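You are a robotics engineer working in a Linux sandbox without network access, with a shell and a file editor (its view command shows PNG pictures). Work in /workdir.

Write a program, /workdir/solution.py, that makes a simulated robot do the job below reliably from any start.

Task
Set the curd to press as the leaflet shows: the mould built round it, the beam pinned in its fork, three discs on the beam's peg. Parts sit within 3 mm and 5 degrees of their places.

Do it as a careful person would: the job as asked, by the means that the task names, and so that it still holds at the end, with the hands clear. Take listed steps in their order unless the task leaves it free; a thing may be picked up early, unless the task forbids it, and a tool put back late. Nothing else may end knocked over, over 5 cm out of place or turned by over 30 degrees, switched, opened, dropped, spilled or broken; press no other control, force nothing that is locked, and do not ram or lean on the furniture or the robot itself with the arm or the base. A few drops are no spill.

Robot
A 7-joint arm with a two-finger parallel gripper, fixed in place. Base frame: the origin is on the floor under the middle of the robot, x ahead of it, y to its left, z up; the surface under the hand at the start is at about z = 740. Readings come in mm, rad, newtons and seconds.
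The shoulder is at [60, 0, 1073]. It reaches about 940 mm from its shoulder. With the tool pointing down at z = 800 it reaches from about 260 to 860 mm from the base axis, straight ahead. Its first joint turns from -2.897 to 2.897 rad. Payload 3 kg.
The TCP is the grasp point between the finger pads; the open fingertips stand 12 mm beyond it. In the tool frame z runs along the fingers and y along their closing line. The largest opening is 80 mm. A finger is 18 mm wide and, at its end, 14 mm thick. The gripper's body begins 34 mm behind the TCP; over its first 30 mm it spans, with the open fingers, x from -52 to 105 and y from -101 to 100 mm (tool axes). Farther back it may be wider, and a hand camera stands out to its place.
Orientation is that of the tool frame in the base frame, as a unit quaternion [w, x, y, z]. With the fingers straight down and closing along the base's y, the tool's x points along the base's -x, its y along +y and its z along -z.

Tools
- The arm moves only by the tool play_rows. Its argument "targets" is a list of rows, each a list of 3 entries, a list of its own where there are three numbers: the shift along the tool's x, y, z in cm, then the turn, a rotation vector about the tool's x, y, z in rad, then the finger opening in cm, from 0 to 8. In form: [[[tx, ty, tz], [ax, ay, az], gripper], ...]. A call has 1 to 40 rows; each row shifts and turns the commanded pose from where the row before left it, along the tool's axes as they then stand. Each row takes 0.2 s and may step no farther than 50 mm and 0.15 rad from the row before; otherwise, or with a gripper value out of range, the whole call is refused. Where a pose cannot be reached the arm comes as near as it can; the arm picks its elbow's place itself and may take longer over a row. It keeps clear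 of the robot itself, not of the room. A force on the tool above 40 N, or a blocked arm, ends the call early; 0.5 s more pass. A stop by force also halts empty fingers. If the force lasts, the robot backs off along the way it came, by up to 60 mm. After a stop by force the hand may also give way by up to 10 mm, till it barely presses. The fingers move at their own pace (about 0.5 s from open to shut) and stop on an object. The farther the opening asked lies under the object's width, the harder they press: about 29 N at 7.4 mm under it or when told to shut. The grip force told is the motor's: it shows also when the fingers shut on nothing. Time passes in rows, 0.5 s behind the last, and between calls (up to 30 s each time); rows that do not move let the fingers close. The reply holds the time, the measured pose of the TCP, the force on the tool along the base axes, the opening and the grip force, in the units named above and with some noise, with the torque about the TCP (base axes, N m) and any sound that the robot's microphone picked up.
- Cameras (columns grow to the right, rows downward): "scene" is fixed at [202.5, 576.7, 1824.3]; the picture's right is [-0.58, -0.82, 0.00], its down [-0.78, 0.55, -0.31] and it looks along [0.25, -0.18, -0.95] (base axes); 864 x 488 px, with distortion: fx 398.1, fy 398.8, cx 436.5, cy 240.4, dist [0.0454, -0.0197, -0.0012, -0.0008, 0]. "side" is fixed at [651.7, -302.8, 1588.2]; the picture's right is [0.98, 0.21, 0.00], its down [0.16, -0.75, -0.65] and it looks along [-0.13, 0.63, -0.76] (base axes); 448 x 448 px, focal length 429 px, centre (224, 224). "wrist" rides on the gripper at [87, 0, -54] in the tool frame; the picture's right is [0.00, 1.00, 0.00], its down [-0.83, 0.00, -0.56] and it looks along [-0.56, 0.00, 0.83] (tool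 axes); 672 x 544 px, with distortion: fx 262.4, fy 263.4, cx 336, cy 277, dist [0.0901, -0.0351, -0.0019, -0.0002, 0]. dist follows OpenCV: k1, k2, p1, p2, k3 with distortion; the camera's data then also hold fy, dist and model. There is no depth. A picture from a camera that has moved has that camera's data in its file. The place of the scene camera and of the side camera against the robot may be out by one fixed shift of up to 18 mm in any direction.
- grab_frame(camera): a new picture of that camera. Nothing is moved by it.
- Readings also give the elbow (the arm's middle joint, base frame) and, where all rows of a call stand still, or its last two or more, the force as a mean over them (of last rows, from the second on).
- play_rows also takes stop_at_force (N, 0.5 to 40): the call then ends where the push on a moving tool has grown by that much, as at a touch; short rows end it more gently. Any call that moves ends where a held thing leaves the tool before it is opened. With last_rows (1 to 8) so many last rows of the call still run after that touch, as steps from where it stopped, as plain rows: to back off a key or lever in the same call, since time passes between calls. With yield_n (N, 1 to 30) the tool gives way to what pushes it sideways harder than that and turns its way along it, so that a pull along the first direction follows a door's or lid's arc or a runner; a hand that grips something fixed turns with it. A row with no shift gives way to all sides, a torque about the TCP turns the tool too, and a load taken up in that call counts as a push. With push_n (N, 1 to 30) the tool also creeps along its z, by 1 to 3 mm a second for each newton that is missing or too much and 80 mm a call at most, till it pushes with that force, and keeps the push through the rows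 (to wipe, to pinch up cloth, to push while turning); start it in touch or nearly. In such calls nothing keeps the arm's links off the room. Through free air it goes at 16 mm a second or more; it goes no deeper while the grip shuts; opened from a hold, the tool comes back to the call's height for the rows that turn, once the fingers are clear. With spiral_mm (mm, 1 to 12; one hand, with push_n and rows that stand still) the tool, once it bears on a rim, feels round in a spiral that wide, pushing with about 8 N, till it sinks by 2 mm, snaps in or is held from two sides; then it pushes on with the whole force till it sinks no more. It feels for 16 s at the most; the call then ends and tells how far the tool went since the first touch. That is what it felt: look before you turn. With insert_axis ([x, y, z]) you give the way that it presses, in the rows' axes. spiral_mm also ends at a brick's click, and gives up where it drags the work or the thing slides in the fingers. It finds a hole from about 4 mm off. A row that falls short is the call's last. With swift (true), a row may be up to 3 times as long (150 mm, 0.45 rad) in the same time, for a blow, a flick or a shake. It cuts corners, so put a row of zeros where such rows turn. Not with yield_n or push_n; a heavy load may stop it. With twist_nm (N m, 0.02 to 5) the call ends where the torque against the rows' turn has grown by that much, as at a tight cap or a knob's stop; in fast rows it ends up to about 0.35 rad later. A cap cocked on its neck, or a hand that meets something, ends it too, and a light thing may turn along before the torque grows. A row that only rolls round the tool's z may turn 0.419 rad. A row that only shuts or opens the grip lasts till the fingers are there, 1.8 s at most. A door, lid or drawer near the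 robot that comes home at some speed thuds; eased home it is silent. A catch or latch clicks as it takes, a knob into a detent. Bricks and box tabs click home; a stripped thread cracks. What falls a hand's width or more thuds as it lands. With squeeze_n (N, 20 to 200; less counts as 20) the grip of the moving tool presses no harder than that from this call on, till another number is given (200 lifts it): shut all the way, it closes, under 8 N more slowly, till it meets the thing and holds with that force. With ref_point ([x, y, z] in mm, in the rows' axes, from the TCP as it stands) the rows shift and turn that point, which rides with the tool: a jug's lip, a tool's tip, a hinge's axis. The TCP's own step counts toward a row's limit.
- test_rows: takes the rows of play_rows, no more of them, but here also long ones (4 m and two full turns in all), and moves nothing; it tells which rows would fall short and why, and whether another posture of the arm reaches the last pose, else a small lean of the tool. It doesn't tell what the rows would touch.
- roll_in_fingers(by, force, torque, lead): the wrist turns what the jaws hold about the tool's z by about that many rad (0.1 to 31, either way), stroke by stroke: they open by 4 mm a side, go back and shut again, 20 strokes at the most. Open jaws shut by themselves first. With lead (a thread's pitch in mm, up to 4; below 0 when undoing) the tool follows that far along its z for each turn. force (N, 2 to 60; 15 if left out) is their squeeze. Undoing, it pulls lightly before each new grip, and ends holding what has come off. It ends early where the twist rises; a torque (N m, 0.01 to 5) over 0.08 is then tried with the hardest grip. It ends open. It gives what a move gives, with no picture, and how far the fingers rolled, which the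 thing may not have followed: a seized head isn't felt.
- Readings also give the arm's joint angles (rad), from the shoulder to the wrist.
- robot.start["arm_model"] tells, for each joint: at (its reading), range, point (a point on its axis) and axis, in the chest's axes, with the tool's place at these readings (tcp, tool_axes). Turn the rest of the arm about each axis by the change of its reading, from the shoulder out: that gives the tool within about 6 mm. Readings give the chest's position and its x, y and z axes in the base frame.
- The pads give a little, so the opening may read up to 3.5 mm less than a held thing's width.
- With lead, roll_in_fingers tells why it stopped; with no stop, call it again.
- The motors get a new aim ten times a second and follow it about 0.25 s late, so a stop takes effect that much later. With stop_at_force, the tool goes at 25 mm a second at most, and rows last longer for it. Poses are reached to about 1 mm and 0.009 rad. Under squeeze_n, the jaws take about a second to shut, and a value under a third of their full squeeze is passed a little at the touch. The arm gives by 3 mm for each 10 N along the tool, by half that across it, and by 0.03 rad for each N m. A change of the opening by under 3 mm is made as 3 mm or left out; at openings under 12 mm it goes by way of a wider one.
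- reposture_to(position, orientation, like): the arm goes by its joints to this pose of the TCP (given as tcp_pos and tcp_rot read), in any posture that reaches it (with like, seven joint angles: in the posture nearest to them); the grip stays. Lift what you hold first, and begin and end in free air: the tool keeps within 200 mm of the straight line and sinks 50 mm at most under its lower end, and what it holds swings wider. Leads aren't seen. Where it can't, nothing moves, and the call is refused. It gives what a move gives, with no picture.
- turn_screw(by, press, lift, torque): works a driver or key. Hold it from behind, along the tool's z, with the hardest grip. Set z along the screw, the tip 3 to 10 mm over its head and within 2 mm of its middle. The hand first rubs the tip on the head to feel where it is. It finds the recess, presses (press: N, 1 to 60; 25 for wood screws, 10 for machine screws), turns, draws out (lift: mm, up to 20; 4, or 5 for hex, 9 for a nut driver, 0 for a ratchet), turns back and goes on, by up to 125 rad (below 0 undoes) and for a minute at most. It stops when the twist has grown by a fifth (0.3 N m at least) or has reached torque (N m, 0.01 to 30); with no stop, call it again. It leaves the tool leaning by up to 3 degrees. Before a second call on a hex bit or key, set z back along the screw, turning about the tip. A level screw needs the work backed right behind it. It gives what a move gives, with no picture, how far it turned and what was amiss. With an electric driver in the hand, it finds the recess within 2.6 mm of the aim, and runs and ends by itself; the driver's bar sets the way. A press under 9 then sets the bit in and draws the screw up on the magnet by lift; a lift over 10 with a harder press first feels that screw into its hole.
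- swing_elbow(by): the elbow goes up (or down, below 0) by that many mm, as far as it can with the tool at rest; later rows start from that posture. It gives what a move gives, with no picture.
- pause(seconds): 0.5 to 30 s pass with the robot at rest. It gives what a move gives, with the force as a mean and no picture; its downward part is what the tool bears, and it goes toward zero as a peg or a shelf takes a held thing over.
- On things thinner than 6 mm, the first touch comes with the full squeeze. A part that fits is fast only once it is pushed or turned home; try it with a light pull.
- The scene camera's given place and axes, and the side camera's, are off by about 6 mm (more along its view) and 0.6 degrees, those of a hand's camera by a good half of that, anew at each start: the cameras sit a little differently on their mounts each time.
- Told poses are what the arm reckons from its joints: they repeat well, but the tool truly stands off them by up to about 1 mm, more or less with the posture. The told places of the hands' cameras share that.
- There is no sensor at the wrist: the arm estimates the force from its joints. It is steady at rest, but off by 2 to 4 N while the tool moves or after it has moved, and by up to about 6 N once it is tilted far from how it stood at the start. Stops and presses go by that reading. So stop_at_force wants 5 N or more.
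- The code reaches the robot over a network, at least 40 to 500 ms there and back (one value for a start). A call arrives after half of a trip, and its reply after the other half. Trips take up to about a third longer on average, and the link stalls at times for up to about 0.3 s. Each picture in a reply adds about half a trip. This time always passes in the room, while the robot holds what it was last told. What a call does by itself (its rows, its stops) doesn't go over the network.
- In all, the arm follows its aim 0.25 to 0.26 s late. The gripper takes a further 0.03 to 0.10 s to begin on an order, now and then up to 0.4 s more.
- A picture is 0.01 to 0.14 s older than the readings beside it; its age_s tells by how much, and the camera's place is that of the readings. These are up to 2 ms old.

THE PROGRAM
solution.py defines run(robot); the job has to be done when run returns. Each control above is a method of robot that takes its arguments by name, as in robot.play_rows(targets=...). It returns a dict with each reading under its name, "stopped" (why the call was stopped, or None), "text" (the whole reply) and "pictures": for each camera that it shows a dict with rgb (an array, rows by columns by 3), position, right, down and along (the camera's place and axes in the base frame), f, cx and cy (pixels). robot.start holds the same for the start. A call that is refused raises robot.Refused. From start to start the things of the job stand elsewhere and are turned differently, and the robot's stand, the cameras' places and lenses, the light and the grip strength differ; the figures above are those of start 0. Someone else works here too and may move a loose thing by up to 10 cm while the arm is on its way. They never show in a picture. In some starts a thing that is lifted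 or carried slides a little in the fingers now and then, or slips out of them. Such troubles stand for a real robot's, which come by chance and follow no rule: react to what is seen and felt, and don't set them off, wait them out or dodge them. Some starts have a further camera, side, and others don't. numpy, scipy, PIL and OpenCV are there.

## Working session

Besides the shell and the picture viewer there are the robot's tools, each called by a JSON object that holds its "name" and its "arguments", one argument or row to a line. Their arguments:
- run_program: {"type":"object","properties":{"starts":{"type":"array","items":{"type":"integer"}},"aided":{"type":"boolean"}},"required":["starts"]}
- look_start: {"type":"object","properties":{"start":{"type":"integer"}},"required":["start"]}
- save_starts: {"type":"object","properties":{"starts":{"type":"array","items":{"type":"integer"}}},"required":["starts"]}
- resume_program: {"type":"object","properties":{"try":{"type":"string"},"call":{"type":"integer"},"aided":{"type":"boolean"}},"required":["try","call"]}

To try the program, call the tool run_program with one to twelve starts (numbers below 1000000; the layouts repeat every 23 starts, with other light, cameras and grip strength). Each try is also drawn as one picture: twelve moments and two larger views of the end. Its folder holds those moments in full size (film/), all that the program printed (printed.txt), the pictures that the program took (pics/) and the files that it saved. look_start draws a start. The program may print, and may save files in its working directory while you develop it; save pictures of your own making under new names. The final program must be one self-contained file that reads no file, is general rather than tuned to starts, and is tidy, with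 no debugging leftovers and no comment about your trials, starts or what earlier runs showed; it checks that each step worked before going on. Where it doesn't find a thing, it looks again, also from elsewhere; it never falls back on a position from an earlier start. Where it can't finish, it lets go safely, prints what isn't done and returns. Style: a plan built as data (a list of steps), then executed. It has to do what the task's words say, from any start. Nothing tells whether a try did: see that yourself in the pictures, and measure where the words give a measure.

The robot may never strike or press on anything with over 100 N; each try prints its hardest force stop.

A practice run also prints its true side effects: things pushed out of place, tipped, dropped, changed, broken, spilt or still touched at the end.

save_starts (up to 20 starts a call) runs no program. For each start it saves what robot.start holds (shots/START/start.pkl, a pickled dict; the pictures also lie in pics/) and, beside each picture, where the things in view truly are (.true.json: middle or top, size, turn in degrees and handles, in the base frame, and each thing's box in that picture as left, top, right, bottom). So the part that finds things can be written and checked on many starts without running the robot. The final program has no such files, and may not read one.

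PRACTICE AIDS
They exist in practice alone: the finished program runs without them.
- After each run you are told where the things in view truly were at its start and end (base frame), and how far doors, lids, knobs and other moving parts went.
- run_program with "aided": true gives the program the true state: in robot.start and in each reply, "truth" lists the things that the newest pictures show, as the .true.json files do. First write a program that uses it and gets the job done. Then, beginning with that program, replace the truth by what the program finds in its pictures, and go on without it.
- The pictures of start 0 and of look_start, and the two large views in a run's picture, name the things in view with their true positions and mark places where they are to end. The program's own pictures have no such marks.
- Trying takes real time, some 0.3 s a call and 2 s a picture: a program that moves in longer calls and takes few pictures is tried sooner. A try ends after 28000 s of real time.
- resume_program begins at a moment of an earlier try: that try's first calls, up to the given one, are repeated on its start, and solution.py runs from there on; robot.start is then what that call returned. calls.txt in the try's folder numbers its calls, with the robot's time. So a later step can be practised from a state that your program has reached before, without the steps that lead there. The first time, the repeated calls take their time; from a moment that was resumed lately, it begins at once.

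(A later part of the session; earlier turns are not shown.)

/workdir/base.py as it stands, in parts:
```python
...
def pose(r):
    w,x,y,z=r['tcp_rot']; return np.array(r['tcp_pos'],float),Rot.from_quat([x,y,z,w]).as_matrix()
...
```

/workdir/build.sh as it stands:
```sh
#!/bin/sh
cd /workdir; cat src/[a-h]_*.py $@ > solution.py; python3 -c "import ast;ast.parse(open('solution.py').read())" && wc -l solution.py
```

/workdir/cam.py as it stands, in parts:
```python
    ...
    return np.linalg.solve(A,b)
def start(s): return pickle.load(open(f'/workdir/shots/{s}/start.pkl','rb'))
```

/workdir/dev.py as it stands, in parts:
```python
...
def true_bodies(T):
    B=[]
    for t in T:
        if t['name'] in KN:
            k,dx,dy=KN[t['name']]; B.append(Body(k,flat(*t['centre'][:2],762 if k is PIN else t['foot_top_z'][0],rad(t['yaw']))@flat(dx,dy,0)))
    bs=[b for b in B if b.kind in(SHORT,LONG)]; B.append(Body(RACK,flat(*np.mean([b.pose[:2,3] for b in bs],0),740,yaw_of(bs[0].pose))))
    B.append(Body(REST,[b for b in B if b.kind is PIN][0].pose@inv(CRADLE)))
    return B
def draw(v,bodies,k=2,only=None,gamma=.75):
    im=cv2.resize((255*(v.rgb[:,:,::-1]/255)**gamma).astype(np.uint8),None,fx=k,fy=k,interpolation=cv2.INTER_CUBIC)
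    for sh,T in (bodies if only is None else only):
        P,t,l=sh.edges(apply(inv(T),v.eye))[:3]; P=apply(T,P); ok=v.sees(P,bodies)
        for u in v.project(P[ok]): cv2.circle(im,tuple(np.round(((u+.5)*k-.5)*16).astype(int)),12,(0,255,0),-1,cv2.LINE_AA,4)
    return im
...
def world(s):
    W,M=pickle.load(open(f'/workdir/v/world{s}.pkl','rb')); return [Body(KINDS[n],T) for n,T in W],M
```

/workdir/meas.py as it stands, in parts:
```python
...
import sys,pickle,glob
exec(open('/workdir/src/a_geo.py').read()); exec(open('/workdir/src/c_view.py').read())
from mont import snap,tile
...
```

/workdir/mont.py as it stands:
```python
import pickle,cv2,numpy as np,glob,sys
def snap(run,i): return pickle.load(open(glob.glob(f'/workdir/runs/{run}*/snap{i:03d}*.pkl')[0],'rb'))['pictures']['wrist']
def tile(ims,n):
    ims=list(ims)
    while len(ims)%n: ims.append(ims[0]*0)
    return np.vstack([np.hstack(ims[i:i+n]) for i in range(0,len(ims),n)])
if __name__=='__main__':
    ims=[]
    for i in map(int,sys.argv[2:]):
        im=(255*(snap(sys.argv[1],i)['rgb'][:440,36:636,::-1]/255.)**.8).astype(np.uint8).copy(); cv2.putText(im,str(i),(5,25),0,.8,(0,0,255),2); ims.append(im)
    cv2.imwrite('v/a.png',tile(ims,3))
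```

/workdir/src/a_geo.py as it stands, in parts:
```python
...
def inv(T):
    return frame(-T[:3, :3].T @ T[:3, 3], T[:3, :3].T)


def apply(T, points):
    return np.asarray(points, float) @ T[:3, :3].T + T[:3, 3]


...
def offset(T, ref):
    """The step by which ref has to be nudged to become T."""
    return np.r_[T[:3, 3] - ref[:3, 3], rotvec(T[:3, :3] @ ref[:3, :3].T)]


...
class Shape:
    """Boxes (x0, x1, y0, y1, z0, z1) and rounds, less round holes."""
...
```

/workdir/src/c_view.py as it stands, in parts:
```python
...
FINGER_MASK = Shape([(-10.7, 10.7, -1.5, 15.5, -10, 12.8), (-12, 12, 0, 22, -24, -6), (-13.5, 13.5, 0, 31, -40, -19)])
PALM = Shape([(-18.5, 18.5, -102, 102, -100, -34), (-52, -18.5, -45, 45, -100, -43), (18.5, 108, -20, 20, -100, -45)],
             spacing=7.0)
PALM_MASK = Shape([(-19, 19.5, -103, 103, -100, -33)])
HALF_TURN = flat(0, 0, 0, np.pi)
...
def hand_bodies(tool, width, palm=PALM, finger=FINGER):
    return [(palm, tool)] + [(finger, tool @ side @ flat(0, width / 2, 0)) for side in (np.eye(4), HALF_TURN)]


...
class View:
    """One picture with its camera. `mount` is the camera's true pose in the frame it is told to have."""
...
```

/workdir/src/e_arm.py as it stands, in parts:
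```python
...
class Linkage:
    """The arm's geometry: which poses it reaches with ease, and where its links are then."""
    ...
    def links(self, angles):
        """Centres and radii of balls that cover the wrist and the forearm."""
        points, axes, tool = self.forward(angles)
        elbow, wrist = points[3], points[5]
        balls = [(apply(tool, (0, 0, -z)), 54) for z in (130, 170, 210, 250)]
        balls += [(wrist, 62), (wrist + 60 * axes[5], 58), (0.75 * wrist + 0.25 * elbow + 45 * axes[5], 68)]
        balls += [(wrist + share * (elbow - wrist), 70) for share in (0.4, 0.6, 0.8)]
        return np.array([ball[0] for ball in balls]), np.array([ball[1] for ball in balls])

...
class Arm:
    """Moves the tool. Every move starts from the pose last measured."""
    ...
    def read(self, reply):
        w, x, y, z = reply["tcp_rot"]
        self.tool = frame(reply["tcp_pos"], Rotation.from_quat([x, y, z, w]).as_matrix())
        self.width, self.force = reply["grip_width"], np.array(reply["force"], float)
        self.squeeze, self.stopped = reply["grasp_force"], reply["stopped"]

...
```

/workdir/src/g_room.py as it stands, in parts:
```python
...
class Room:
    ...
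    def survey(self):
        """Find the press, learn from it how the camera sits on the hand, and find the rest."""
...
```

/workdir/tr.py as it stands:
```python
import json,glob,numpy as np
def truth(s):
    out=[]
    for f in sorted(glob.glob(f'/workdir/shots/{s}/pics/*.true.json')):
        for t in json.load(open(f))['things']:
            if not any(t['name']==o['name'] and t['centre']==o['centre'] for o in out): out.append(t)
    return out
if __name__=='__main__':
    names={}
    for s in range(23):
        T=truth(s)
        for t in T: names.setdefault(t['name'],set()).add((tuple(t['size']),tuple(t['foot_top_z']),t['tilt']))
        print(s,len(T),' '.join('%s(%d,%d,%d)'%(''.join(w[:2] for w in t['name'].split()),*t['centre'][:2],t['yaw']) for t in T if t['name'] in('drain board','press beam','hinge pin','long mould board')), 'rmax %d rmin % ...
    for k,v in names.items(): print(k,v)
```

View /workdir/v/a.png

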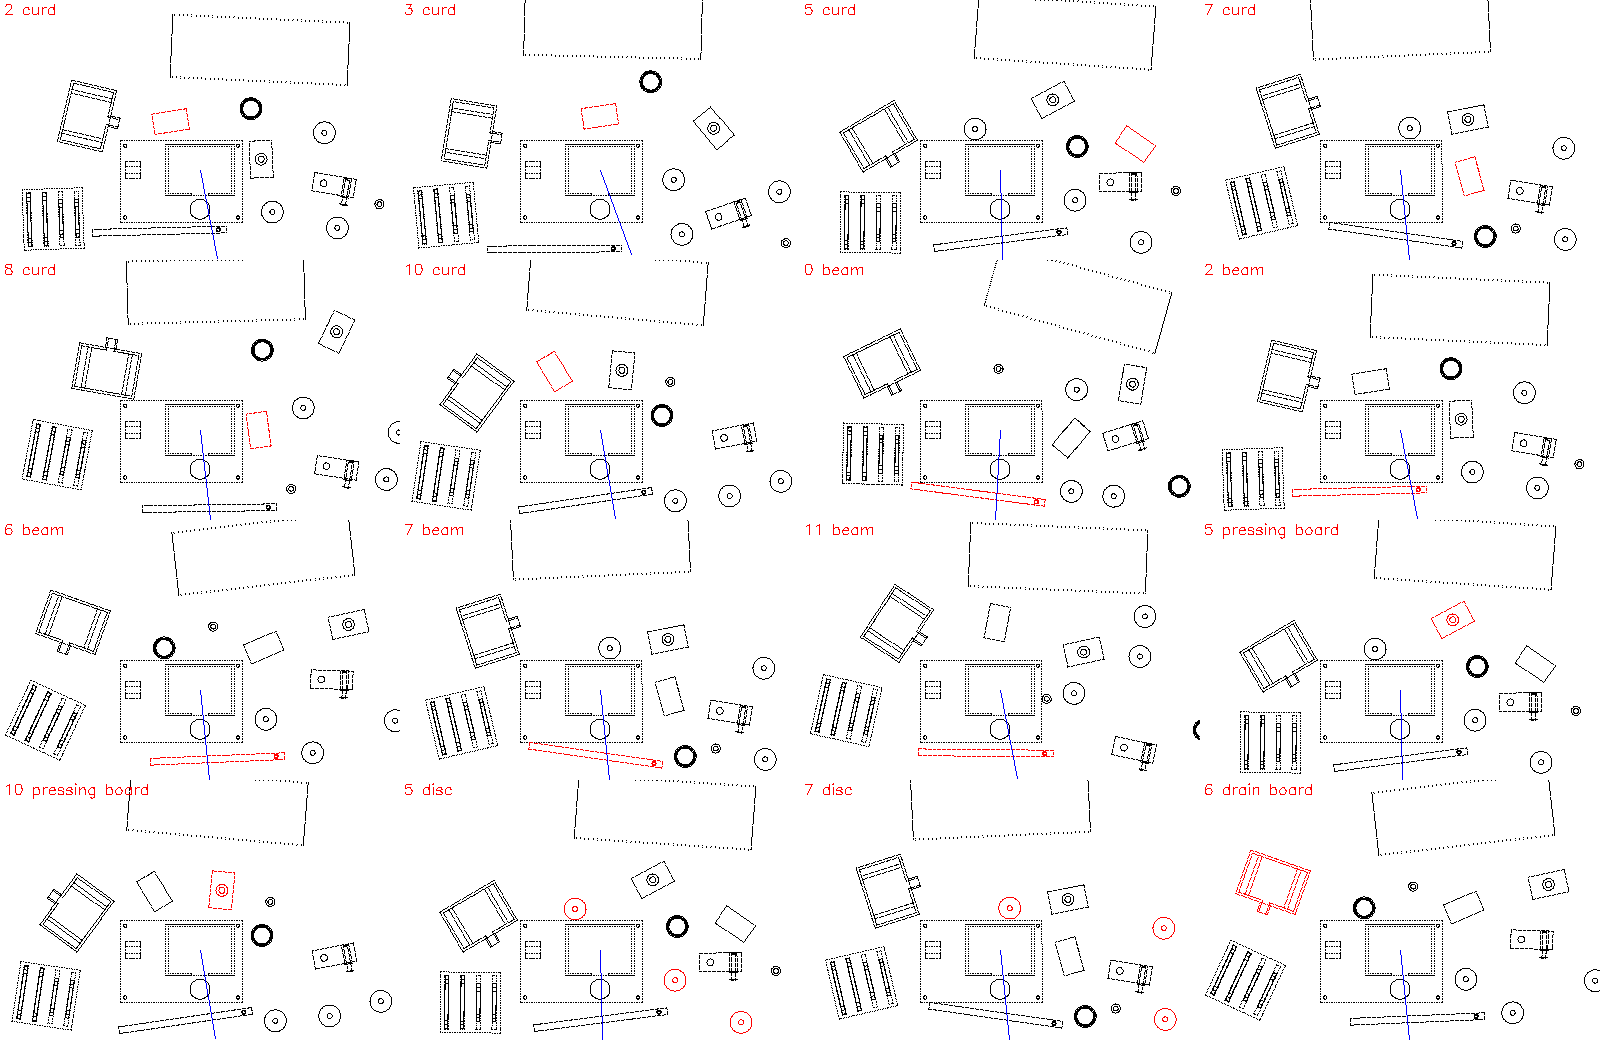

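```bash
cd /workdir; for d in runs/00[3-9]*; do echo $d $(ls $d/pics 2>/dev/null | grep -c side.png) $(ls $d/pics 2>/dev/null| grep -c scene.png) $(ls $d/film | head -3); done; ls v; python3 -c "
import cv2,glob
print(cv2.imread(sorted(glob.glob('runs/011_start0/film/*'))[0]).shape)"
```

```text
runs/003_start16 1 1
runs/004_start0 1 1 00_0s.png 01_0s.png 02_6s.png
runs/005_start15 1 1 00_0s.png 01_6s.png 02_6s.png
runs/006_start15 1 2 00_0s.png 01_3s.png 02_11s.png
runs/007_start15 1 1 00_0s.png 01_16s.png 02_29s.png
runs/008_start15 1 1 00_0s.png 01_24s.png 02_46s.png
runs/009_start15 1 1 00_0s.png 01_7s.png 02_7s.png
a.png
b.png
l0.png
l1.png
l2.png
sc0.png
sc1.png
sc2.png
sc3.png
world0.pkl
world1.pkl
world10.pkl
world11.pkl
world2.pkl
world3.pkl
world4.pkl
world5.pkl
world6.pkl
world7.pkl
world8.pkl
world9.pkl
(400, 640, 3)ls: cannot access 'runs/003_start16/film': No such file or directory
```

```bash
cd /workdir; cat > /tmp/sv.py <<'E'
def run(robot):
    import pickle
    arm=Arm(robot); v=View(robot.start['pictures']['side']); r,d,a=v.pose[:3,:3].T
    i=0
    for name,z,y in (('prof',r,a),('prof2',r,-a),('px',r,d),('mx',r,-d),('front',-a,r),('front2',-a,-r)):
        R=np.array([np.cross(y,z),y,z]).T; p=v.eye+a*(400 if 'front' not in name else 300)+z*40*('front' not in name)
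        q=Rotation.from_matrix(R).as_quat()
        try:
            arm.read(robot.reposture_to(position=p.tolist(),orientation=[q[3],*q[:3]]))
            pickle.dump((robot.grab_frame(camera='side'),arm.tool),open('snap_%s.pkl'%name,'wb'))
        except robot.Refused as e: print(name,str(e)[:80])
E
./build.sh /tmp/sv.py
```

```text
1311 solution.py
```

{"name": "run_program", "arguments": {
  "starts": [0]
}}

```text
start 0: the program ran to its end; ended at 20 s after 10 calls; force stops 0; side effects: none; picture: runs/012_start0/film.png
truly, at the start (base frame, mm): whey beaker middle [741.0, 32.0, 762.0], turned 118.0 degrees; drain board middle [441.0, 723.0, 752.0], turned -19.0 degrees; short mould board middle [319.0, 559.0, 779.0], turned 43.0 degrees; short mould board middle [293.0, 587.0, 779.0], turned 43.0 degrees; curd bundle middle [640.0, 294.0, 762.0], turned -175.0 degrees; long mould board middle [267.0, 614.0, 776.0], turned 43.0 degrees; long mould board middle [241.0, 642.0, 776.0], turned 43.0 degrees; pressing board middle [832.0, 282.0, 755.0], turned -144.0 degrees; pressing peg middle [634.0, 533.0, 761.0], turned 151.0 degrees; press beam middle [389.0, 357.0, 774.0], turned -52.0 degrees; hinge pin middle [757.0, 185.0, 762.0], turned -28.0 degrees; iron disc middle [731.0, 367.0, 746.0], turned -48.0 degrees; iron disc middle [614.0, 125.0, 746.0], turned -11.0 degrees; iron disc middle [551.0, 204.0, 746.0], turned 179.0 degrees
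truly, at the end (base frame, mm): whey beaker middle [741.0, 32.0, 762.0], turned 118.0 degrees; drain board middle [441.0, 723.0, 752.0], turned -19.0 degrees; short mould board middle [319.0, 559.0, 779.0], turned 43.0 degrees; short mould board middle [293.0, 587.0, 779.0], turned 43.0 degrees; curd bundle middle [640.0, 294.0, 762.0], turned -175.0 degrees; long mould board middle [267.0, 614.0, 776.0], turned 43.0 degrees; long mould board middle [241.0, 642.0, 776.0], turned 43.0 degrees; pressing board middle [832.0, 282.0, 755.0], turned -144.0 degrees; pressing peg middle [634.0, 533.0, 761.0], turned 151.0 degrees; press beam middle [389.0, 357.0, 774.0], turned -52.0 degrees; hinge pin middle [757.0, 185.0, 762.0], turned -28.0 degrees; iron disc middle [731.0, 367.0, 746.0], turned -48.0 degrees; iron disc middle [614.0, 125.0, 746.0], turned -11.0 degrees; iron disc middle [551.0, 204.0, 746.0], turned 179.0 degrees
front it found no way there; nothing moved
front2 it found no way there; nothing moved
```

```bash
cd /workdir; cat > /tmp/q.py <<'E'
import sys; sys.path.insert(0,'/workdir')
from dev import *
ims=[]
for n in ('prof','prof2','px','mx'):
    r,T=pickle.load(open(f'runs/012_start0/snap_{n}.pkl','rb')); v=View(r['pictures']['side'])
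    im=draw(v,hand_bodies(T,80),k=2,gamma=1); ims.append(im[170:730,60:700])
cv2.imwrite('v/a.png',tile(ims,2))
E
python3 /tmp/q.py
```

```text
(no output)
```

View /workdir/v/a.png

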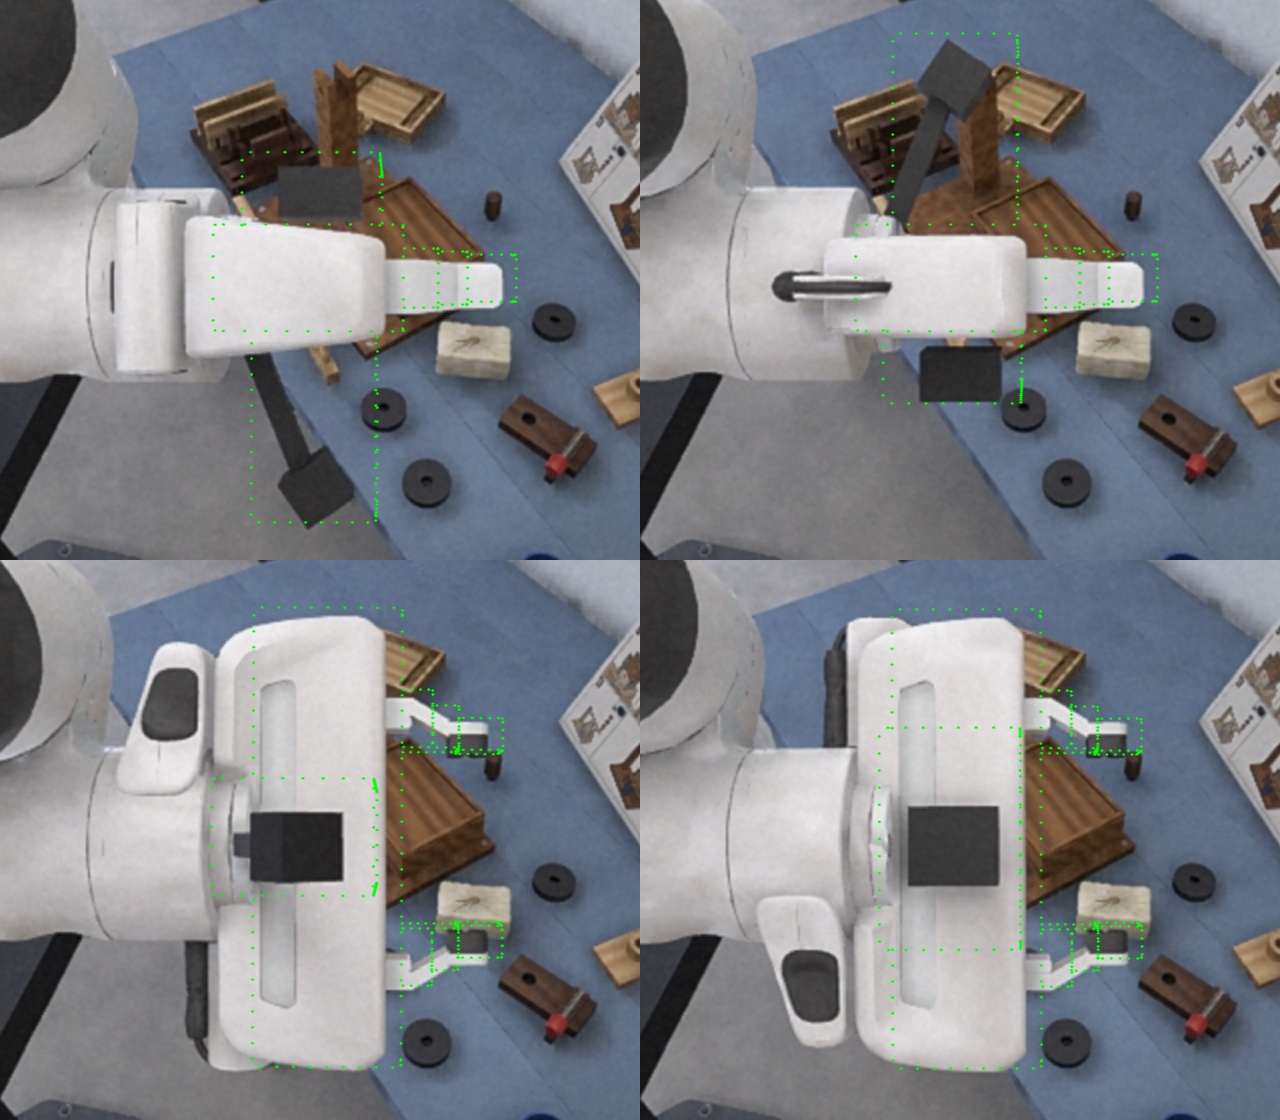

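```bash
cd /workdir; python3 - <<'E'
p='src/c_view.py'; s=open(p).read()
a=s.index('PALM = Shape('); b=s.index('PALM_MASK =')
s=s[:a]+'''PALM = Shape([(-19, 19, -102, 102, -48, -34), (-24, 24, -102, 102, -70, -48), (-29, 29, -102, 102, -104, -70),
              (-40, 40, -90, 90, -150, -104), (-52, -19, -16.5, 16.5, -84, -45), (73, 110, -13, 13, -86, -48),
              (29, 73, -7, 7, -104, -68)], spacing=7.0)
'''+s[b:]
open(p,'w').write(s)
p='src/e_arm.py'; s=open(p).read()
a=s.index('        elbow, wrist = points[3]'); b=s.index('        return np.array([ball[0]')
s=s[:a]+'''        wrist, forearm, side = points[5], axes[4], axes[5]
        balls = [(apply(tool, (0, 0, -z)), 49) for z in (140, 175, 210, 245)]
        balls.append(((wrist + balls[2][0]) / 2, 52))
        balls += [(wrist - back * forearm + out * side, radius) for back, out, radius in (
            (0, 0, 53), (0, 45, 55), (0, 85, 52), (55, 85, 47), (105, 75, 48), (160, 50, 56), (215, 15, 62),
            (270, 0, 62), (330, 0, 66))]
'''+s[b:]
open(p,'w').write(s)
E
cat > /tmp/sv.py <<'E'
def run(robot):
    import pickle
    job=Job(robot)
    try: job.room.survey()
    except Trouble as e: print('TROUBLE',e)
    pickle.dump(([(b.kind.name,b.pose) for b in job.room.bodies],job.room.mount),open('world.pkl','wb'))
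    print(len(job.room.bodies),offset(job.room.mount,np.eye(4)).round(3).tolist())
E
./build.sh /tmp/sv.py
```

```text
1310 solution.py
```

{"name": "run_program", "arguments": {
  "starts": [12,13,14,15,16,17,18,19,20,21,22]
}}

```text
start 12: the program ran to its end; ended at 84 s after 43 calls; force stops 0; side effects: none; picture: runs/013_start12/film.png
truly, at the start (base frame, mm): whey beaker middle [487.0, 557.0, 762.0], turned 179.0 degrees; drain board middle [245.0, 775.0, 752.0], turned 30.0 degrees; short mould board middle [108.0, 650.0, 779.0], turned 48.0 degrees; short mould board middle [80.0, 675.0, 779.0], turned 48.0 degrees; curd bundle middle [497.0, 358.0, 762.0], turned 80.0 degrees; long mould board middle [52.0, 701.0, 776.0], turned 48.0 degrees; long mould board middle [23.0, 726.0, 776.0], turned 48.0 degrees; pressing board middle [791.0, 361.0, 755.0], turned 2.0 degrees; pressing peg middle [563.0, 480.0, 761.0], turned 69.0 degrees; press beam middle [228.0, 430.0, 774.0], turned -46.0 degrees; hinge pin middle [618.0, 259.0, 762.0], turned -41.0 degrees; iron disc middle [421.0, 260.0, 746.0], turned -73.0 degrees; iron disc middle [673.0, 85.0, 746.0], turned -101.0 degrees; iron disc middle [561.0, 141.0, 746.0], turned -49.0 degrees; pin rest middle [594.0, 278.0, 752.0], turned -41.0 degrees
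truly, at the end (base frame, mm): whey beaker middle [487.0, 557.0, 762.0], turned 179.0 degrees; drain board middle [245.0, 775.0, 752.0], turned 30.0 degrees; short mould board middle [108.0, 650.0, 779.0], turned 48.0 degrees; short mould board middle [80.0, 675.0, 779.0], turned 48.0 degrees; curd bundle middle [497.0, 358.0, 762.0], turned 80.0 degrees; long mould board middle [52.0, 701.0, 776.0], turned 48.0 degrees; long mould board middle [23.0, 726.0, 776.0], turned 48.0 degrees; pressing board middle [791.0, 361.0, 755.0], turned 2.0 degrees; pressing peg middle [563.0, 480.0, 761.0], turned 69.0 degrees; press beam middle [228.0, 430.0, 774.0], turned -46.0 degrees; hinge pin middle [618.0, 259.0, 762.0], turned -41.0 degrees; iron disc middle [421.0, 260.0, 746.0], turned -73.0 degrees; iron disc middle [673.0, 85.0, 746.0], turned -101.0 degrees; iron disc middle [561.0, 141.0, 746.0], turned -49.0 degrees; board rack middle [66.0, 688.0, 750.0], turned 48.0 degrees; leaflet middle [646.0, 759.0, 873.0], turned -50.0 degrees
18 [0.48, -0.96, 2.803, -0.005, 0.002, 0.005]

start 13: the program ran to its end; ended at 91 s after 43 calls; force stops 0; side effects: none; picture: runs/013_start13/film.png
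truly, at the start (base frame, mm): whey beaker middle [547.0, 462.0, 762.0], turned -28.0 degrees; drain board middle [355.0, 685.0, 752.0], turned -38.0 degrees; short mould board middle [230.0, 560.0, 779.0], turned 78.0 degrees; short mould board middle [193.0, 568.0, 779.0], turned 78.0 degrees; curd bundle middle [587.0, 224.0, 762.0], turned -63.0 degrees; long mould board middle [156.0, 576.0, 776.0], turned 78.0 degrees; long mould board middle [119.0, 584.0, 776.0], turned 78.0 degrees; pressing board middle [820.0, 120.0, 755.0], turned -79.0 degrees; pressing peg middle [495.0, 190.0, 761.0], turned -57.0 degrees; press beam middle [293.0, 278.0, 774.0], turned -43.0 degrees; hinge pin middle [688.0, 85.0, 762.0], turned -38.0 degrees; iron disc middle [686.0, 327.0, 746.0], turned 95.0 degrees; iron disc middle [744.0, -42.0, 746.0], turned -157.0 degrees; iron disc middle [613.0, -17.0, 746.0], turned 76.0 degrees; pin rest middle [663.0, 102.0, 752.0], turned -38.0 degrees
truly, at the end (base frame, mm): whey beaker middle [547.0, 462.0, 762.0], turned -28.0 degrees; drain board middle [355.0, 685.0, 752.0], turned -38.0 degrees; short mould board middle [230.0, 560.0, 779.0], turned 78.0 degrees; short mould board middle [193.0, 568.0, 779.0], turned 78.0 degrees; curd bundle middle [587.0, 224.0, 762.0], turned -63.0 degrees; long mould board middle [156.0, 576.0, 776.0], turned 78.0 degrees; long mould board middle [119.0, 584.0, 776.0], turned 78.0 degrees; pressing board middle [820.0, 120.0, 755.0], turned -79.0 degrees; pressing peg middle [495.0, 190.0, 761.0], turned -57.0 degrees; press beam middle [293.0, 278.0, 774.0], turned -43.0 degrees; hinge pin middle [688.0, 85.0, 762.0], turned -38.0 degrees; iron disc middle [686.0, 327.0, 746.0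], turned 95.0 degrees; iron disc middle [744.0, -42.0, 746.0], turned -157.0 degrees; iron disc middle [613.0, -17.0, 746.0], turned 76.0 degrees; board rack middle [175.0, 572.0, 750.0], turned 78.0 degrees; leaflet middle [760.0, 518.0, 873.0], turned -41.0 degrees
18 [1.413, 2.21, -1.054, -0.002, -0.005, 0.003]

start 14: the program ran to its end; ended at 87 s after 43 calls; force stops 0; side effects: none; picture: runs/013_start14/film.png
truly, at the start (base frame, mm): whey beaker middle [681.0, 313.0, 762.0], turned 73.0 degrees; drain board middle [419.0, 729.0, 752.0], turned 154.0 degrees; short mould board middle [298.0, 546.0, 779.0], turned 56.0 degrees; short mould board middle [266.0, 567.0, 779.0], turned 56.0 degrees; curd bundle middle [702.0, 417.0, 762.0], turned 152.0 degrees; long mould board middle [235.0, 588.0, 776.0], turned 56.0 degrees; long mould board middle [203.0, 609.0, 776.0], turned 56.0 degrees; pressing board middle [665.0, 43.0, 755.0], turned 137.0 degrees; pressing peg middle [651.0, 567.0, 761.0], turned 105.0 degrees; press beam middle [390.0, 318.0, 774.0], turned -49.0 degrees; hinge pin middle [786.0, 175.0, 762.0], turned -73.0 degrees; iron disc middle [582.0, 256.0, 746.0], turned 19.0 degrees; iron disc middle [525.0, 150.0, 746.0], turned -32.0 degrees; iron disc middle [816.0, 71.0, 746.0], turned 77.0 degrees
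truly, at the end (base frame, mm): whey beaker middle [681.0, 313.0, 762.0], turned 73.0 degrees; drain board middle [419.0, 729.0, 752.0], turned 154.0 degrees; short mould board middle [298.0, 546.0, 779.0], turned 56.0 degrees; short mould board middle [266.0, 567.0, 779.0], turned 56.0 degrees; curd bundle middle [702.0, 417.0, 762.0], turned 152.0 degrees; long mould board middle [235.0, 588.0, 776.0], turned 56.0 degrees; long mould board middle [203.0, 609.0, 776.0], turned 56.0 degrees; pressing board middle [665.0, 43.0, 755.0], turned 137.0 degrees; pressing peg middle [651.0, 567.0, 761.0], turned 105.0 degrees; press beam middle [390.0, 318.0, 774.0], turned -49.0 degrees; hinge pin middle [786.0, 175.0, 762.0], turned -73.0 degrees; iron disc middle [582.0, 256.0, 746.0], turned 19.0 degrees; iron disc middle [525.0, 150.0, 746.0], turned -32.0 degrees; iron disc middle [816.0, 71.0, 746.0], turned 77.0 degrees; board rack middle [250.0, 577.0, 750.0], turned 56.0 degrees; leaflet middle [848.0, 633.0, 873.0], turned -48.0 degrees
18 [4.341, 2.574, 3.367, -0.0, -0.008, 0.0]

start 15: the program ran to its end; ended at 78 s after 43 calls; force stops 0; side effects: none; picture: runs/013_start15/film.png
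truly, at the start (base frame, mm): whey beaker middle [630.0, 240.0, 762.0], turned 79.0 degrees; drain board middle [688.0, 426.0, 752.0], turned 148.0 degrees; short mould board middle [363.0, 506.0, 779.0], turned -14.0 degrees; short mould board middle [372.0, 543.0, 779.0], turned -14.0 degrees; curd bundle middle [525.0, -83.0, 762.0], turned -159.0 degrees; long mould board middle [382.0, 580.0, 776.0], turned -14.0 degrees; long mould board middle [391.0, 617.0, 776.0], turned -14.0 degrees; pressing board middle [456.0, -222.0, 755.0], turned -56.0 degrees; pressing peg middle [590.0, 75.0, 761.0], turned 134.0 degrees; press beam middle [306.0, 238.0, 774.0], turned -93.0 degrees; hinge pin middle [419.0, -125.0, 762.0], turned -92.0 degrees; iron disc middle [312.0, 5.0, 746.0], turned -104.0 degrees; iron disc middle [518.0, 70.0, 746.0], turned -103.0 degrees; iron disc middle [329.0, -176.0, 746.0], turned 62.0 degrees; board rack middle [377.0, 562.0, 750.0], turned -14.0 degrees
truly, at the end (base frame, mm): whey beaker middle [630.0, 240.0, 762.0], turned 79.0 degrees; drain board middle [688.0, 426.0, 752.0], turned 148.0 degrees; short mould board middle [363.0, 506.0, 779.0], turned -14.0 degrees; short mould board middle [372.0, 543.0, 779.0], turned -14.0 degrees; curd bundle middle [525.0, -83.0, 762.0], turned -159.0 degrees; long mould board middle [382.0, 580.0, 776.0], turned -14.0 degrees; long mould board middle [391.0, 617.0, 776.0], turned -14.0 degrees; pressing board middle [456.0, -222.0, 755.0], turned -56.0 degrees; pressing peg middle [590.0, 75.0, 761.0], turned 134.0 degrees; press beam middle [306.0, 238.0, 774.0], turned -93.0 degrees; hinge pin middle [419.0, -125.0, 762.0], turned -92.0 degrees; iron disc middle [312.0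, 5.0, 746.0], turned -104.0 degrees; iron disc middle [518.0, 70.0, 746.0], turned -103.0 degrees; iron disc middle [329.0, -176.0, 746.0], turned 62.0 degrees; board rack middle [377.0, 562.0, 750.0], turned -14.0 degrees; pin rest middle [419.0, -95.0, 752.0], turned -92.0 degrees
18 [2.589, 0.416, -1.043, -0.001, 0.006, -0.006]

start 16: the program ran to its end; ended at 158 s after 86 calls; force stops 0; side effects: none; picture: runs/013_start16/film.png
truly, at the start (base frame, mm): whey beaker middle [547.0, 223.0, 762.0], turned 50.0 degrees; drain board middle [399.0, 743.0, 752.0], turned -89.0 degrees; short mould board middle [243.0, 591.0, 779.0], turned 44.0 degrees; short mould board middle [216.0, 618.0, 779.0], turned 44.0 degrees; curd bundle middle [641.0, 510.0, 762.0], turned -95.0 degrees; long mould board middle [190.0, 646.0, 776.0], turned 44.0 degrees; long mould board middle [163.0, 673.0, 776.0], turned 44.0 degrees; pressing board middle [809.0, 318.0, 755.0], turned -56.0 degrees; pressing peg middle [574.0, 333.0, 751.0], turned -138.0 degrees; press beam middle [352.0, 371.0, 774.0], turned -42.0 degrees; hinge pin middle [749.0, 182.0, 762.0], turned -55.0 degrees; iron disc middle [687.0, 318.0, 746.0], turned -21.0 degrees; iron disc middle [708.0, 66.0, 746.0], turned -136.0 degrees; iron disc middle [601.0, 83.0, 746.0], turned -66.0 degrees; board rack middle [203.0, 632.0, 750.0], turned 44.0 degrees
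truly, at the end (base frame, mm): whey beaker middle [547.0, 223.0, 762.0], turned 50.0 degrees; drain board middle [399.0, 743.0, 752.0], turned -89.0 degrees; short mould board middle [243.0, 591.0, 779.0], turned 44.0 degrees; short mould board middle [216.0, 618.0, 779.0], turned 44.0 degrees; curd bundle middle [641.0, 510.0, 762.0], turned -95.0 degrees; long mould board middle [190.0, 646.0, 776.0], turned 44.0 degrees; long mould board middle [163.0, 673.0, 776.0], turned 44.0 degrees; pressing board middle [809.0, 318.0, 755.0], turned -56.0 degrees; pressing peg middle [574.0, 333.0, 751.0], turned -138.0 degrees; press beam middle [352.0, 371.0, 774.0], turned -42.0 degrees; hinge pin middle [749.0, 182.0, 762.0], turned -55.0 degrees; iron disc middle [687.0, 318.0, 746.0], turned -21.0 degrees; iron disc middle [708.0, 66.0, 746.0], turned -136.0 degrees; iron disc middle [601.0, 83.0, 746.0], turned -66.0 degrees; board rack middle [203.0, 632.0, 750.0], turned 44.0 degrees
18 [-0.236, -2.854, 0.427, -0.006, 0.001, -0.004]

start 17: the program ran to its end; ended at 98 s after 43 calls; force stops 0; side effects: none; picture: runs/013_start17/film.png
truly, at the start (base frame, mm): whey beaker middle [573.0, 406.0, 762.0], turned 112.0 degrees; drain board middle [647.0, 596.0, 752.0], turned -105.0 degrees; short mould board middle [359.0, 640.0, 779.0], turned -16.0 degrees; short mould board middle [370.0, 676.0, 779.0], turned -16.0 degrees; curd bundle middle [561.0, 133.0, 762.0], turned 13.0 degrees; long mould board middle [381.0, 713.0, 776.0], turned -16.0 degrees; long mould board middle [392.0, 749.0, 776.0], turned -16.0 degrees; pressing board middle [434.0, 187.0, 755.0], turned 15.0 degrees; pressing peg middle [329.0, 138.0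, 761.0], turned 110.0 degrees; press beam middle [299.0, 350.0, 774.0], turned -86.0 degrees; hinge pin middle [544.0, -39.0, 762.0], turned -110.0 degrees; iron disc middle [580.0, 267.0, 746.0], turned 133.0 degrees; iron disc middle [471.0, -144.0, 746.0], turned 128.0 degrees; iron disc middle [333.0, -44.0, 746.0], turned 164.0 degrees
truly, at the end (base frame, mm): whey beaker middle [573.0, 406.0, 762.0], turned 112.0 degrees; drain board middle [647.0, 596.0, 752.0], turned -105.0 degrees; short mould board middle [359.0, 640.0, 779.0], turned -16.0 degrees; short mould board middle [370.0, 676.0, 779.0], turned -16.0 degrees; curd bundle middle [561.0, 133.0, 762.0], turned 13.0 degrees; long mould board middle [381.0, 713.0, 776.0], turned -16.0 degrees; long mould board middle [392.0, 749.0, 776.0], turned -16.0 degrees; pressing board middle [434.0, 187.0, 755.0], turned 15.0 degrees; pressing peg middle [329.0, 138.0, 761.0], turned 110.0 degrees; press beam middle [299.0, 350.0, 774.0], turned -86.0 degrees; hinge pin middle [544.0, -39.0, 762.0], turned -110.0 degrees; iron disc middle [580.0, 267.0, 746.0], turned 133.0 degrees; iron disc middle [471.0, -144.0, 746.0], turned 128.0 degrees; iron disc middle [333.0, -44.0, 746.0], turned 164.0 degrees; board rack middle [375.0, 694.0, 750.0], turned -16.0 degrees; leaflet middle [730.0, 174.0, 873.0], turned -90.0 degrees
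18 [-3.073, 0.826, 1.207, 0.003, 0.003, -0.003]

start 18: the program ran to its end; ended at 81 s after 43 calls; force stops 0; side effects: none; picture: runs/013_start18/film.png
truly, at the start (base frame, mm): whey beaker middle [563.0, 599.0, 762.0], turned -165.0 degrees; drain board middle [320.0, 759.0, 752.0], turned -52.0 degrees; short mould board middle [200.0, 643.0, 779.0], turned 50.0 degrees; short mould board middle [171.0, 667.0, 779.0], turned 50.0 degrees; curd bundle middle [581.0, 366.0, 762.0], turned 11.0 degrees; long mould board middle [141.0, 691.0, 776.0], turned 50.0 degrees; long mould board middle [112.0, 715.0, 776.0], turned 50.0 degrees; pressing board middle [749.0, 114.0, 755.0], turned -176.0 degrees; pressing peg middle [802.0, 336.0, 761.0], turned -149.0 degrees; press beam middle [340.0, 409.0, 774.0], turned -48.0 degrees; hinge pin middle [660.0, 236.0, 762.0], turned -27.0 degrees; iron disc middle [469.0, 248.0, 746.0], turned -42.0 degrees; iron disc middle [544.0, 196.0, 746.0], turned -47.0 degrees; iron disc middle [605.0, 117.0, 746.0], turned -37.0 degrees; board rack middle [156.0, 679.0, 750.0], turned 50.0 degrees
truly, at the end (base frame, mm): whey beaker middle [563.0, 599.0, 762.0], turned -165.0 degrees; drain board middle [320.0, 759.0, 752.0], turned -52.0 degrees; short mould board middle [200.0, 643.0, 779.0], turned 50.0 degrees; short mould board middle [171.0, 667.0, 779.0], turned 50.0 degrees; curd bundle middle [581.0, 366.0, 762.0], turned 11.0 degrees; long mould board middle [141.0, 691.0, 776.0], turned 50.0 degrees; long mould board middle [112.0, 715.0, 776.0], turned 50.0 degrees; pressing board middle [749.0, 114.0, 755.0], turned -176.0 degrees; pressing peg middle [802.0, 336.0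, 761.0], turned -149.0 degrees; press beam middle [340.0, 409.0, 774.0], turned -48.0 degrees; hinge pin middle [660.0, 236.0, 762.0], turned -27.0 degrees; iron disc middle [469.0, 248.0, 746.0], turned -42.0 degrees; iron disc middle [544.0, 196.0, 746.0], turned -47.0 degrees; iron disc middle [605.0, 117.0, 746.0], turned -37.0 degrees; board rack middle [156.0, 679.0, 750.0], turned 50.0 degrees; leaflet middle [687.0, 701.0, 873.0], turned -43.0 degrees
18 [-3.868, -2.478, -4.831, 0.001, -0.005, 0.004]

start 19: the program ran to its end; ended at 91 s after 43 calls; force stops 0; side effects: none; picture: runs/013_start19/film.png
truly, at the start (base frame, mm): whey beaker middle [691.0, 211.0, 762.0], turned -98.0 degrees; drain board middle [704.0, 504.0, 752.0], turned -15.0 degrees; short mould board middle [479.0, 481.0, 779.0], turned 1.0 degrees; short mould board middle [478.0, 519.0, 779.0], turned 1.0 degrees; curd bundle middle [676.0, 31.0, 762.0], turned 88.0 degrees; long mould board middle [478.0, 557.0, 776.0], turned 1.0 degrees; long mould board middle [478.0, 595.0, 776.0], turned 1.0 degrees; pressing board middle [638.0, -146.0, 755.0], turned 139.0 degrees; pressing peg middle [383.0, -248.0, 761.0], turned 34.0 degrees; press beam middle [359.0, 168.0, 774.0], turned -91.0 degrees; hinge pin middle [514.0, -142.0, 762.0], turned -102.0 degrees; iron disc middle [432.0, 17.0, 746.0], turned 102.0 degrees; iron disc middle [471.0, -287.0, 746.0], turned 78.0 degrees; iron disc middle [381.0, -85.0, 746.0], turned 146.0 degrees; pin rest middle [519.0, -112.0, 752.0], turned -102.0 degrees
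truly, at the end (base frame, mm): whey beaker middle [691.0, 211.0, 762.0], turned -98.0 degrees; drain board middle [704.0, 504.0, 752.0], turned -15.0 degrees; short mould board middle [479.0, 481.0, 779.0], turned 1.0 degrees; short mould board middle [478.0, 519.0, 779.0], turned 1.0 degrees; curd bundle middle [676.0, 31.0, 762.0], turned 88.0 degrees; long mould board middle [478.0, 557.0, 776.0], turned 1.0 degrees; long mould board middle [478.0, 595.0, 776.0], turned 1.0 degrees; pressing board middle [638.0, -146.0, 755.0], turned 139.0 degrees; pressing peg middle [383.0, -248.0, 761.0], turned 34.0 degrees; press beam middle [359.0, 168.0, 774.0], turned -91.0 degrees; hinge pin middle [514.0, -142.0, 762.0], turned -102.0 degrees; iron disc middle [432.0, 17.0, 746.0], turned 102.0 degrees; iron disc middle [471.0, -287.0, 746.0], turned 78.0 degrees; iron disc middle [381.0, -85.0, 746.0], turned 146.0 degrees; board rack middle [478.0, 538.0, 750.0], turned 1.0 degrees; pin rest middle [519.0, -112.0, 752.0], turned -102.0 degrees
18 [1.406, -2.531, 0.979, -0.001, 0.005, -0.001]

start 20: the program ran to its end; ended at 81 s after 43 calls; force stops 0; side effects: none; picture: runs/013_start20/film.png
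truly, at the start (base frame, mm): whey beaker middle [570.0, 341.0, 762.0], turned 131.0 degrees; drain board middle [326.0, 786.0, 752.0], turned 43.0 degrees; short mould board middle [175.0, 604.0, 779.0], turned 45.0 degrees; short mould board middle [148.0, 630.0, 779.0], turned 45.0 degrees; curd bundle middle [775.0, 375.0, 762.0], turned -27.0 degrees; long mould board middle [121.0, 657.0, 776.0], turned 45.0 degrees; long mould board middle [94.0, 684.0, 776.0], turned 45.0 degrees; pressing board middle [647.0, 434.0, 755.0], turned -134.0 degrees; pressing peg middle [641.0, 534.0, 761.0], turned 77.0 degrees; press beam middle [276.0, 420.0, 774.0], turned -46.0 degrees; hinge pin middle [648.0, 238.0, 762.0], turned -84.0 degrees; iron disc middle [497.0, 287.0, 746.0], turned -143.0 degrees; iron disc middle [697.0, 94.0, 746.0], turned -150.0 degrees; iron disc middle [584.0, 142.0, 746.0], turned 171.0 degrees
truly, at the end (base frame, mm): whey beaker middle [570.0, 341.0, 762.0], turned 131.0 degrees; drain board middle [326.0, 786.0, 752.0], turned 43.0 degrees; short mould board middle [175.0, 604.0, 779.0], turned 45.0 degrees; short mould board middle [148.0, 630.0, 779.0], turned 45.0 degrees; curd bundle middle [775.0, 375.0, 762.0], turned -27.0 degrees; long mould board middle [121.0, 657.0, 776.0], turned 45.0 degrees; long mould board middle [94.0, 684.0, 776.0], turned 45.0 degrees; pressing board middle [647.0, 434.0, 755.0], turned -134.0 degrees; pressing peg middle [641.0, 534.0, 761.0], turned 77.0 degrees; press beam middle [276.0, 420.0, 774.0], turned -46.0 degrees; hinge pin middle [648.0, 238.0, 762.0], turned -84.0 degrees; iron disc middle [497.0, 287.0, 746.0], turned -143.0 degrees; iron disc middle [697.0, 94.0, 746.0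], turned -150.0 degrees; iron disc middle [584.0, 142.0, 746.0], turned 171.0 degrees; board rack middle [134.0, 644.0, 750.0], turned 45.0 degrees; leaflet middle [728.0, 731.0, 873.0], turned -40.0 degrees
18 [-2.077, -1.054, -4.609, -0.001, -0.006, -0.002]

start 21: the program ran to its end; ended at 74 s after 43 calls; force stops 0; side effects: none; picture: runs/013_start21/film.png
truly, at the start (base frame, mm): whey beaker middle [560.0, 593.0, 762.0], turned 57.0 degrees; drain board middle [263.0, 817.0, 752.0], turned -71.0 degrees; short mould board middle [100.0, 712.0, 779.0], turned 56.0 degrees; short mould board middle [69.0, 734.0, 779.0], turned 56.0 degrees; curd bundle middle [456.0, 674.0, 762.0], turned 67.0 degrees; long mould board middle [38.0, 755.0, 776.0], turned 56.0 degrees; long mould board middle [6.0, 777.0, 776.0], turned 56.0 degrees; pressing board middle [698.0, 298.0, 755.0], turned 72.0 degrees; pressing peg middle [531.0, 516.0, 761.0], turned 81.0 degrees; press beam middle [225.0, 510.0, 774.0], turned -40.0 degrees; hinge pin middle [593.0, 240.0, 762.0], turned -33.0 degrees; iron disc middle [648.0, 166.0, 746.0], turned -31.0 degrees; iron disc middle [619.0, 474.0, 746.0], turned 152.0 degrees; iron disc middle [444.0, 373.0, 746.0], turned -25.0 degrees
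truly, at the end (base frame, mm): whey beaker middle [560.0, 593.0, 762.0], turned 57.0 degrees; drain board middle [263.0, 817.0, 752.0], turned -71.0 degrees; short mould board middle [100.0, 712.0, 779.0], turned 56.0 degrees; short mould board middle [69.0, 734.0, 779.0], turned 56.0 degrees; curd bundle middle [456.0, 674.0, 762.0], turned 67.0 degrees; long mould board middle [38.0, 755.0, 776.0], turned 56.0 degrees; long mould board middle [6.0, 777.0, 776.0], turned 56.0 degrees; pressing board middle [698.0, 298.0, 755.0], turned 72.0 degrees; pressing peg middle [531.0, 516.0, 761.0], turned 81.0 degrees; press beam middle [225.0, 510.0, 774.0], turned -40.0 degrees; hinge pin middle [593.0, 240.0, 762.0], turned -33.0 degrees; iron disc middle [648.0, 166.0, 746.0], turned -31.0 degrees; iron disc middle [619.0, 474.0, 746.0], turned 152.0 degrees; iron disc middle [444.0, 373.0, 746.0], turned -25.0 degrees; board rack middle [53.0, 744.0, 750.0], turned 56.0 degrees
18 [-3.656, -2.13, 0.41, 0.003, 0.006, -0.001]

start 22: the program ran to its end; ended at 78 s after 43 calls; force stops 0; side effects: none; picture: runs/013_start22/film.png
truly, at the start (base frame, mm): whey beaker middle [683.0, 196.0, 762.0], turned -118.0 degrees; drain board middle [266.0, 849.0, 752.0], turned -132.0 degrees; short mould board middle [256.0, 601.0, 779.0], turned 40.0 degrees; short mould board middle [231.0, 630.0, 779.0], turned 40.0 degrees; curd bundle middle [595.0, 350.0, 762.0], turned -98.0 degrees; long mould board middle [207.0, 660.0, 776.0], turned 40.0 degrees; long mould board middle [183.0, 689.0, 776.0], turned 40.0 degrees; pressing board middle [691.0, 486.0, 755.0], turned -13.0 degrees; pressing peg middle [492.0, 253.0, 761.0], turned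 173.0 degrees; press beam middle [350.0, 337.0, 774.0], turned -44.0 degrees; hinge pin middle [765.0, 262.0, 762.0], turned -43.0 degrees; iron disc middle [584.0, 598.0, 746.0], turned 46.0 degrees; iron disc middle [542.0, 190.0, 746.0], turned 174.0 degrees; iron disc middle [618.0, 135.0, 746.0], turned -79.0 degrees
truly, at the end (base frame, mm): whey beaker middle [683.0, 196.0, 762.0], turned -118.0 degrees; drain board middle [266.0, 849.0, 752.0], turned -132.0 degrees; short mould board middle [256.0, 601.0, 779.0], turned 40.0 degrees; short mould board middle [231.0, 630.0, 779.0], turned 40.0 degrees; curd bundle middle [595.0, 350.0, 762.0], turned -98.0 degrees; long mould board middle [207.0, 660.0, 776.0], turned 40.0 degrees; long mould board middle [183.0, 689.0, 776.0], turned 40.0 degrees; pressing board middle [691.0, 486.0, 755.0], turned -13.0 degrees; pressing peg middle [492.0, 253.0, 761.0], turned 173.0 degrees; press beam middle [350.0, 337.0, 774.0], turned -44.0 degrees; hinge pin middle [765.0, 262.0, 762.0], turned -43.0 degrees; iron disc middle [584.0, 598.0, 746.0], turned 46.0 degrees; iron disc middle [542.0, 190.0, 746.0], turned 174.0 degrees; iron disc middle [618.0, 135.0, 746.0], turned -79.0 degrees; board rack middle [219.0, 645.0, 750.0], turned 40.0 degrees; leaflet middle [825.0, 625.0, 873.0], turned -46.0 degrees
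18 [-1.401, 0.419, -2.827, -0.004, 0.003, 0.004]
```

```bash
cd /workdir
for s in 12 13 14 15 16 17 18 19 20 21 22; do cp runs/013_start$s/world.pkl v/world$s.pkl; done
cat > /tmp/q.py <<'E'
import sys; sys.path.insert(0,'/workdir')
from dev import *
ims=[]
for s in range(12,23):
    W,M=world(s); TB=true_bodies(truth(s)); o=[]; P=W[0].pose; L=Linkage(pickle.load(open(f'shots/{s}/start.pkl','rb')))
    for b in W[2:]:
        tb=min((t for t in TB if t.kind is b.kind),key=lambda t:np.linalg.norm(b.pose[:3,3]-t.pose[:3,3]))
        o.append('%s %.1f'%(b.kind.name[:2]+b.kind.name[-1],np.linalg.norm((b.pose-tb.pose)[:2,3])))
    print(s,*o)
    im=np.full((260,400,3),255,np.uint8)
    for b in W:
        for x,y,z in apply(inv(P)@b.pose,b.shape.points): cv2.circle(im,(int(190+x*.42),int(170-y*.42)),0,(0,0,0))
    sh=apply(inv(P),L.shoulder); cv2.circle(im,(int(190+sh[0]*.42),int(170-sh[1]*.42)),int(790*.42),(255,0,0))
    cv2.putText(im,f'{s}',(3,14),0,.5,(0,0,255)); ims.append(im)
cv2.imwrite('v/a.png',tile(ims,4))
E
export OMP_NUM_THREADS=1; python3 /tmp/q.py
```

```text
12 bem 1.6 drd 2.0 bok 1.8 shd 2.1 shd 2.0 lod 1.2 lod 1.9 pit 0.5 hin 0.5 prd 1.5 cud 1.8 ber 0.7 dic 1.5 dic 1.1 dic 1.6 prg 0.5
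13 bem 1.0 drd 0.6 bok 1.3 shd 1.5 shd 1.4 lod 1.2 lod 1.1 pit 1.2 hin 1.2 prd 0.5 cud 1.3 ber 0.2 dic 1.5 dic 0.2 dic 1.1 prg 0.3
14 bem 1.5 drd 1.3 bok 1.4 shd 1.4 shd 1.2 lod 1.6 lod 1.4 pit 2.5 hin 2.3 prd 1.8 cud 1.8 ber 2.0 dic 2.5 dic 1.9 dic 1.4 prg 1.9
15 bem 0.9 drd 1.2 bok 1.3 shd 1.2 shd 1.6 lod 1.0 lod 1.5 pit 1.5 hin 1.6 prd 1.2 cud 0.5 ber 0.4 dic 1.2 dic 0.5 dic 1.1 prg 0.8
16 bem 0.8 drd 0.8 bok 0.7 shd 1.0 shd 1.1 lod 0.6 lod 0.4 pit 1.4 hin 0.9 prd 0.8 cud 1.5 ber 1.3 dic 0.7 dic 1.0 dic 1.3 prg 1.9
17 bem 1.9 drd 3.6 bok 1.7 shd 1.9 shd 1.9 lod 1.5 lod 1.5 pit 0.7 hin 0.7 prd 2.1 cud 1.5 ber 0.9 dic 2.2 dic 1.9 dic 1.3 prg 2.0
18 bem 1.3 drd 1.4 bok 1.5 shd 1.2 shd 1.3 lod 1.8 lod 1.9 pit 1.0 hin 0.9 prd 1.7 cud 0.9 ber 3.7 dic 1.5 dic 1.4 dic 1.5 prg 1.4
19 bem 1.5 drd 0.4 bok 0.8 shd 0.6 shd 1.2 lod 0.8 lod 0.4 pit 0.8 hin 0.9 prd 1.7 cud 1.0 ber 1.1 dic 1.7 dic 1.0 dic 0.9 prg 1.4
20 bem 1.3 drd 1.8 bok 1.4 shd 1.8 shd 1.2 lod 1.2 lod 1.3 pit 1.6 hin 1.5 prd 0.7 cud 1.5 ber 1.0 dic 0.9 dic 0.6 dic 0.8 prg 0.8
21 bem 0.6 drd 3.0 bok 0.4 shd 0.7 shd 0.3 lod 0.4 lod 0.6 pit 1.1 hin 1.1 prd 1.1 cud 0.4 ber 0.9 dic 0.6 dic 0.4 dic 0.6 prg 0.4
22 bem 1.0 drd 0.5 bok 1.0 shd 1.4 shd 0.8 lod 0.9 lod 1.2 pit 2.5 hin 2.7 prd 1.4 cud 1.5 ber 1.5 dic 1.3 dic 0.9 dic 1.4 prg 1.4
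```

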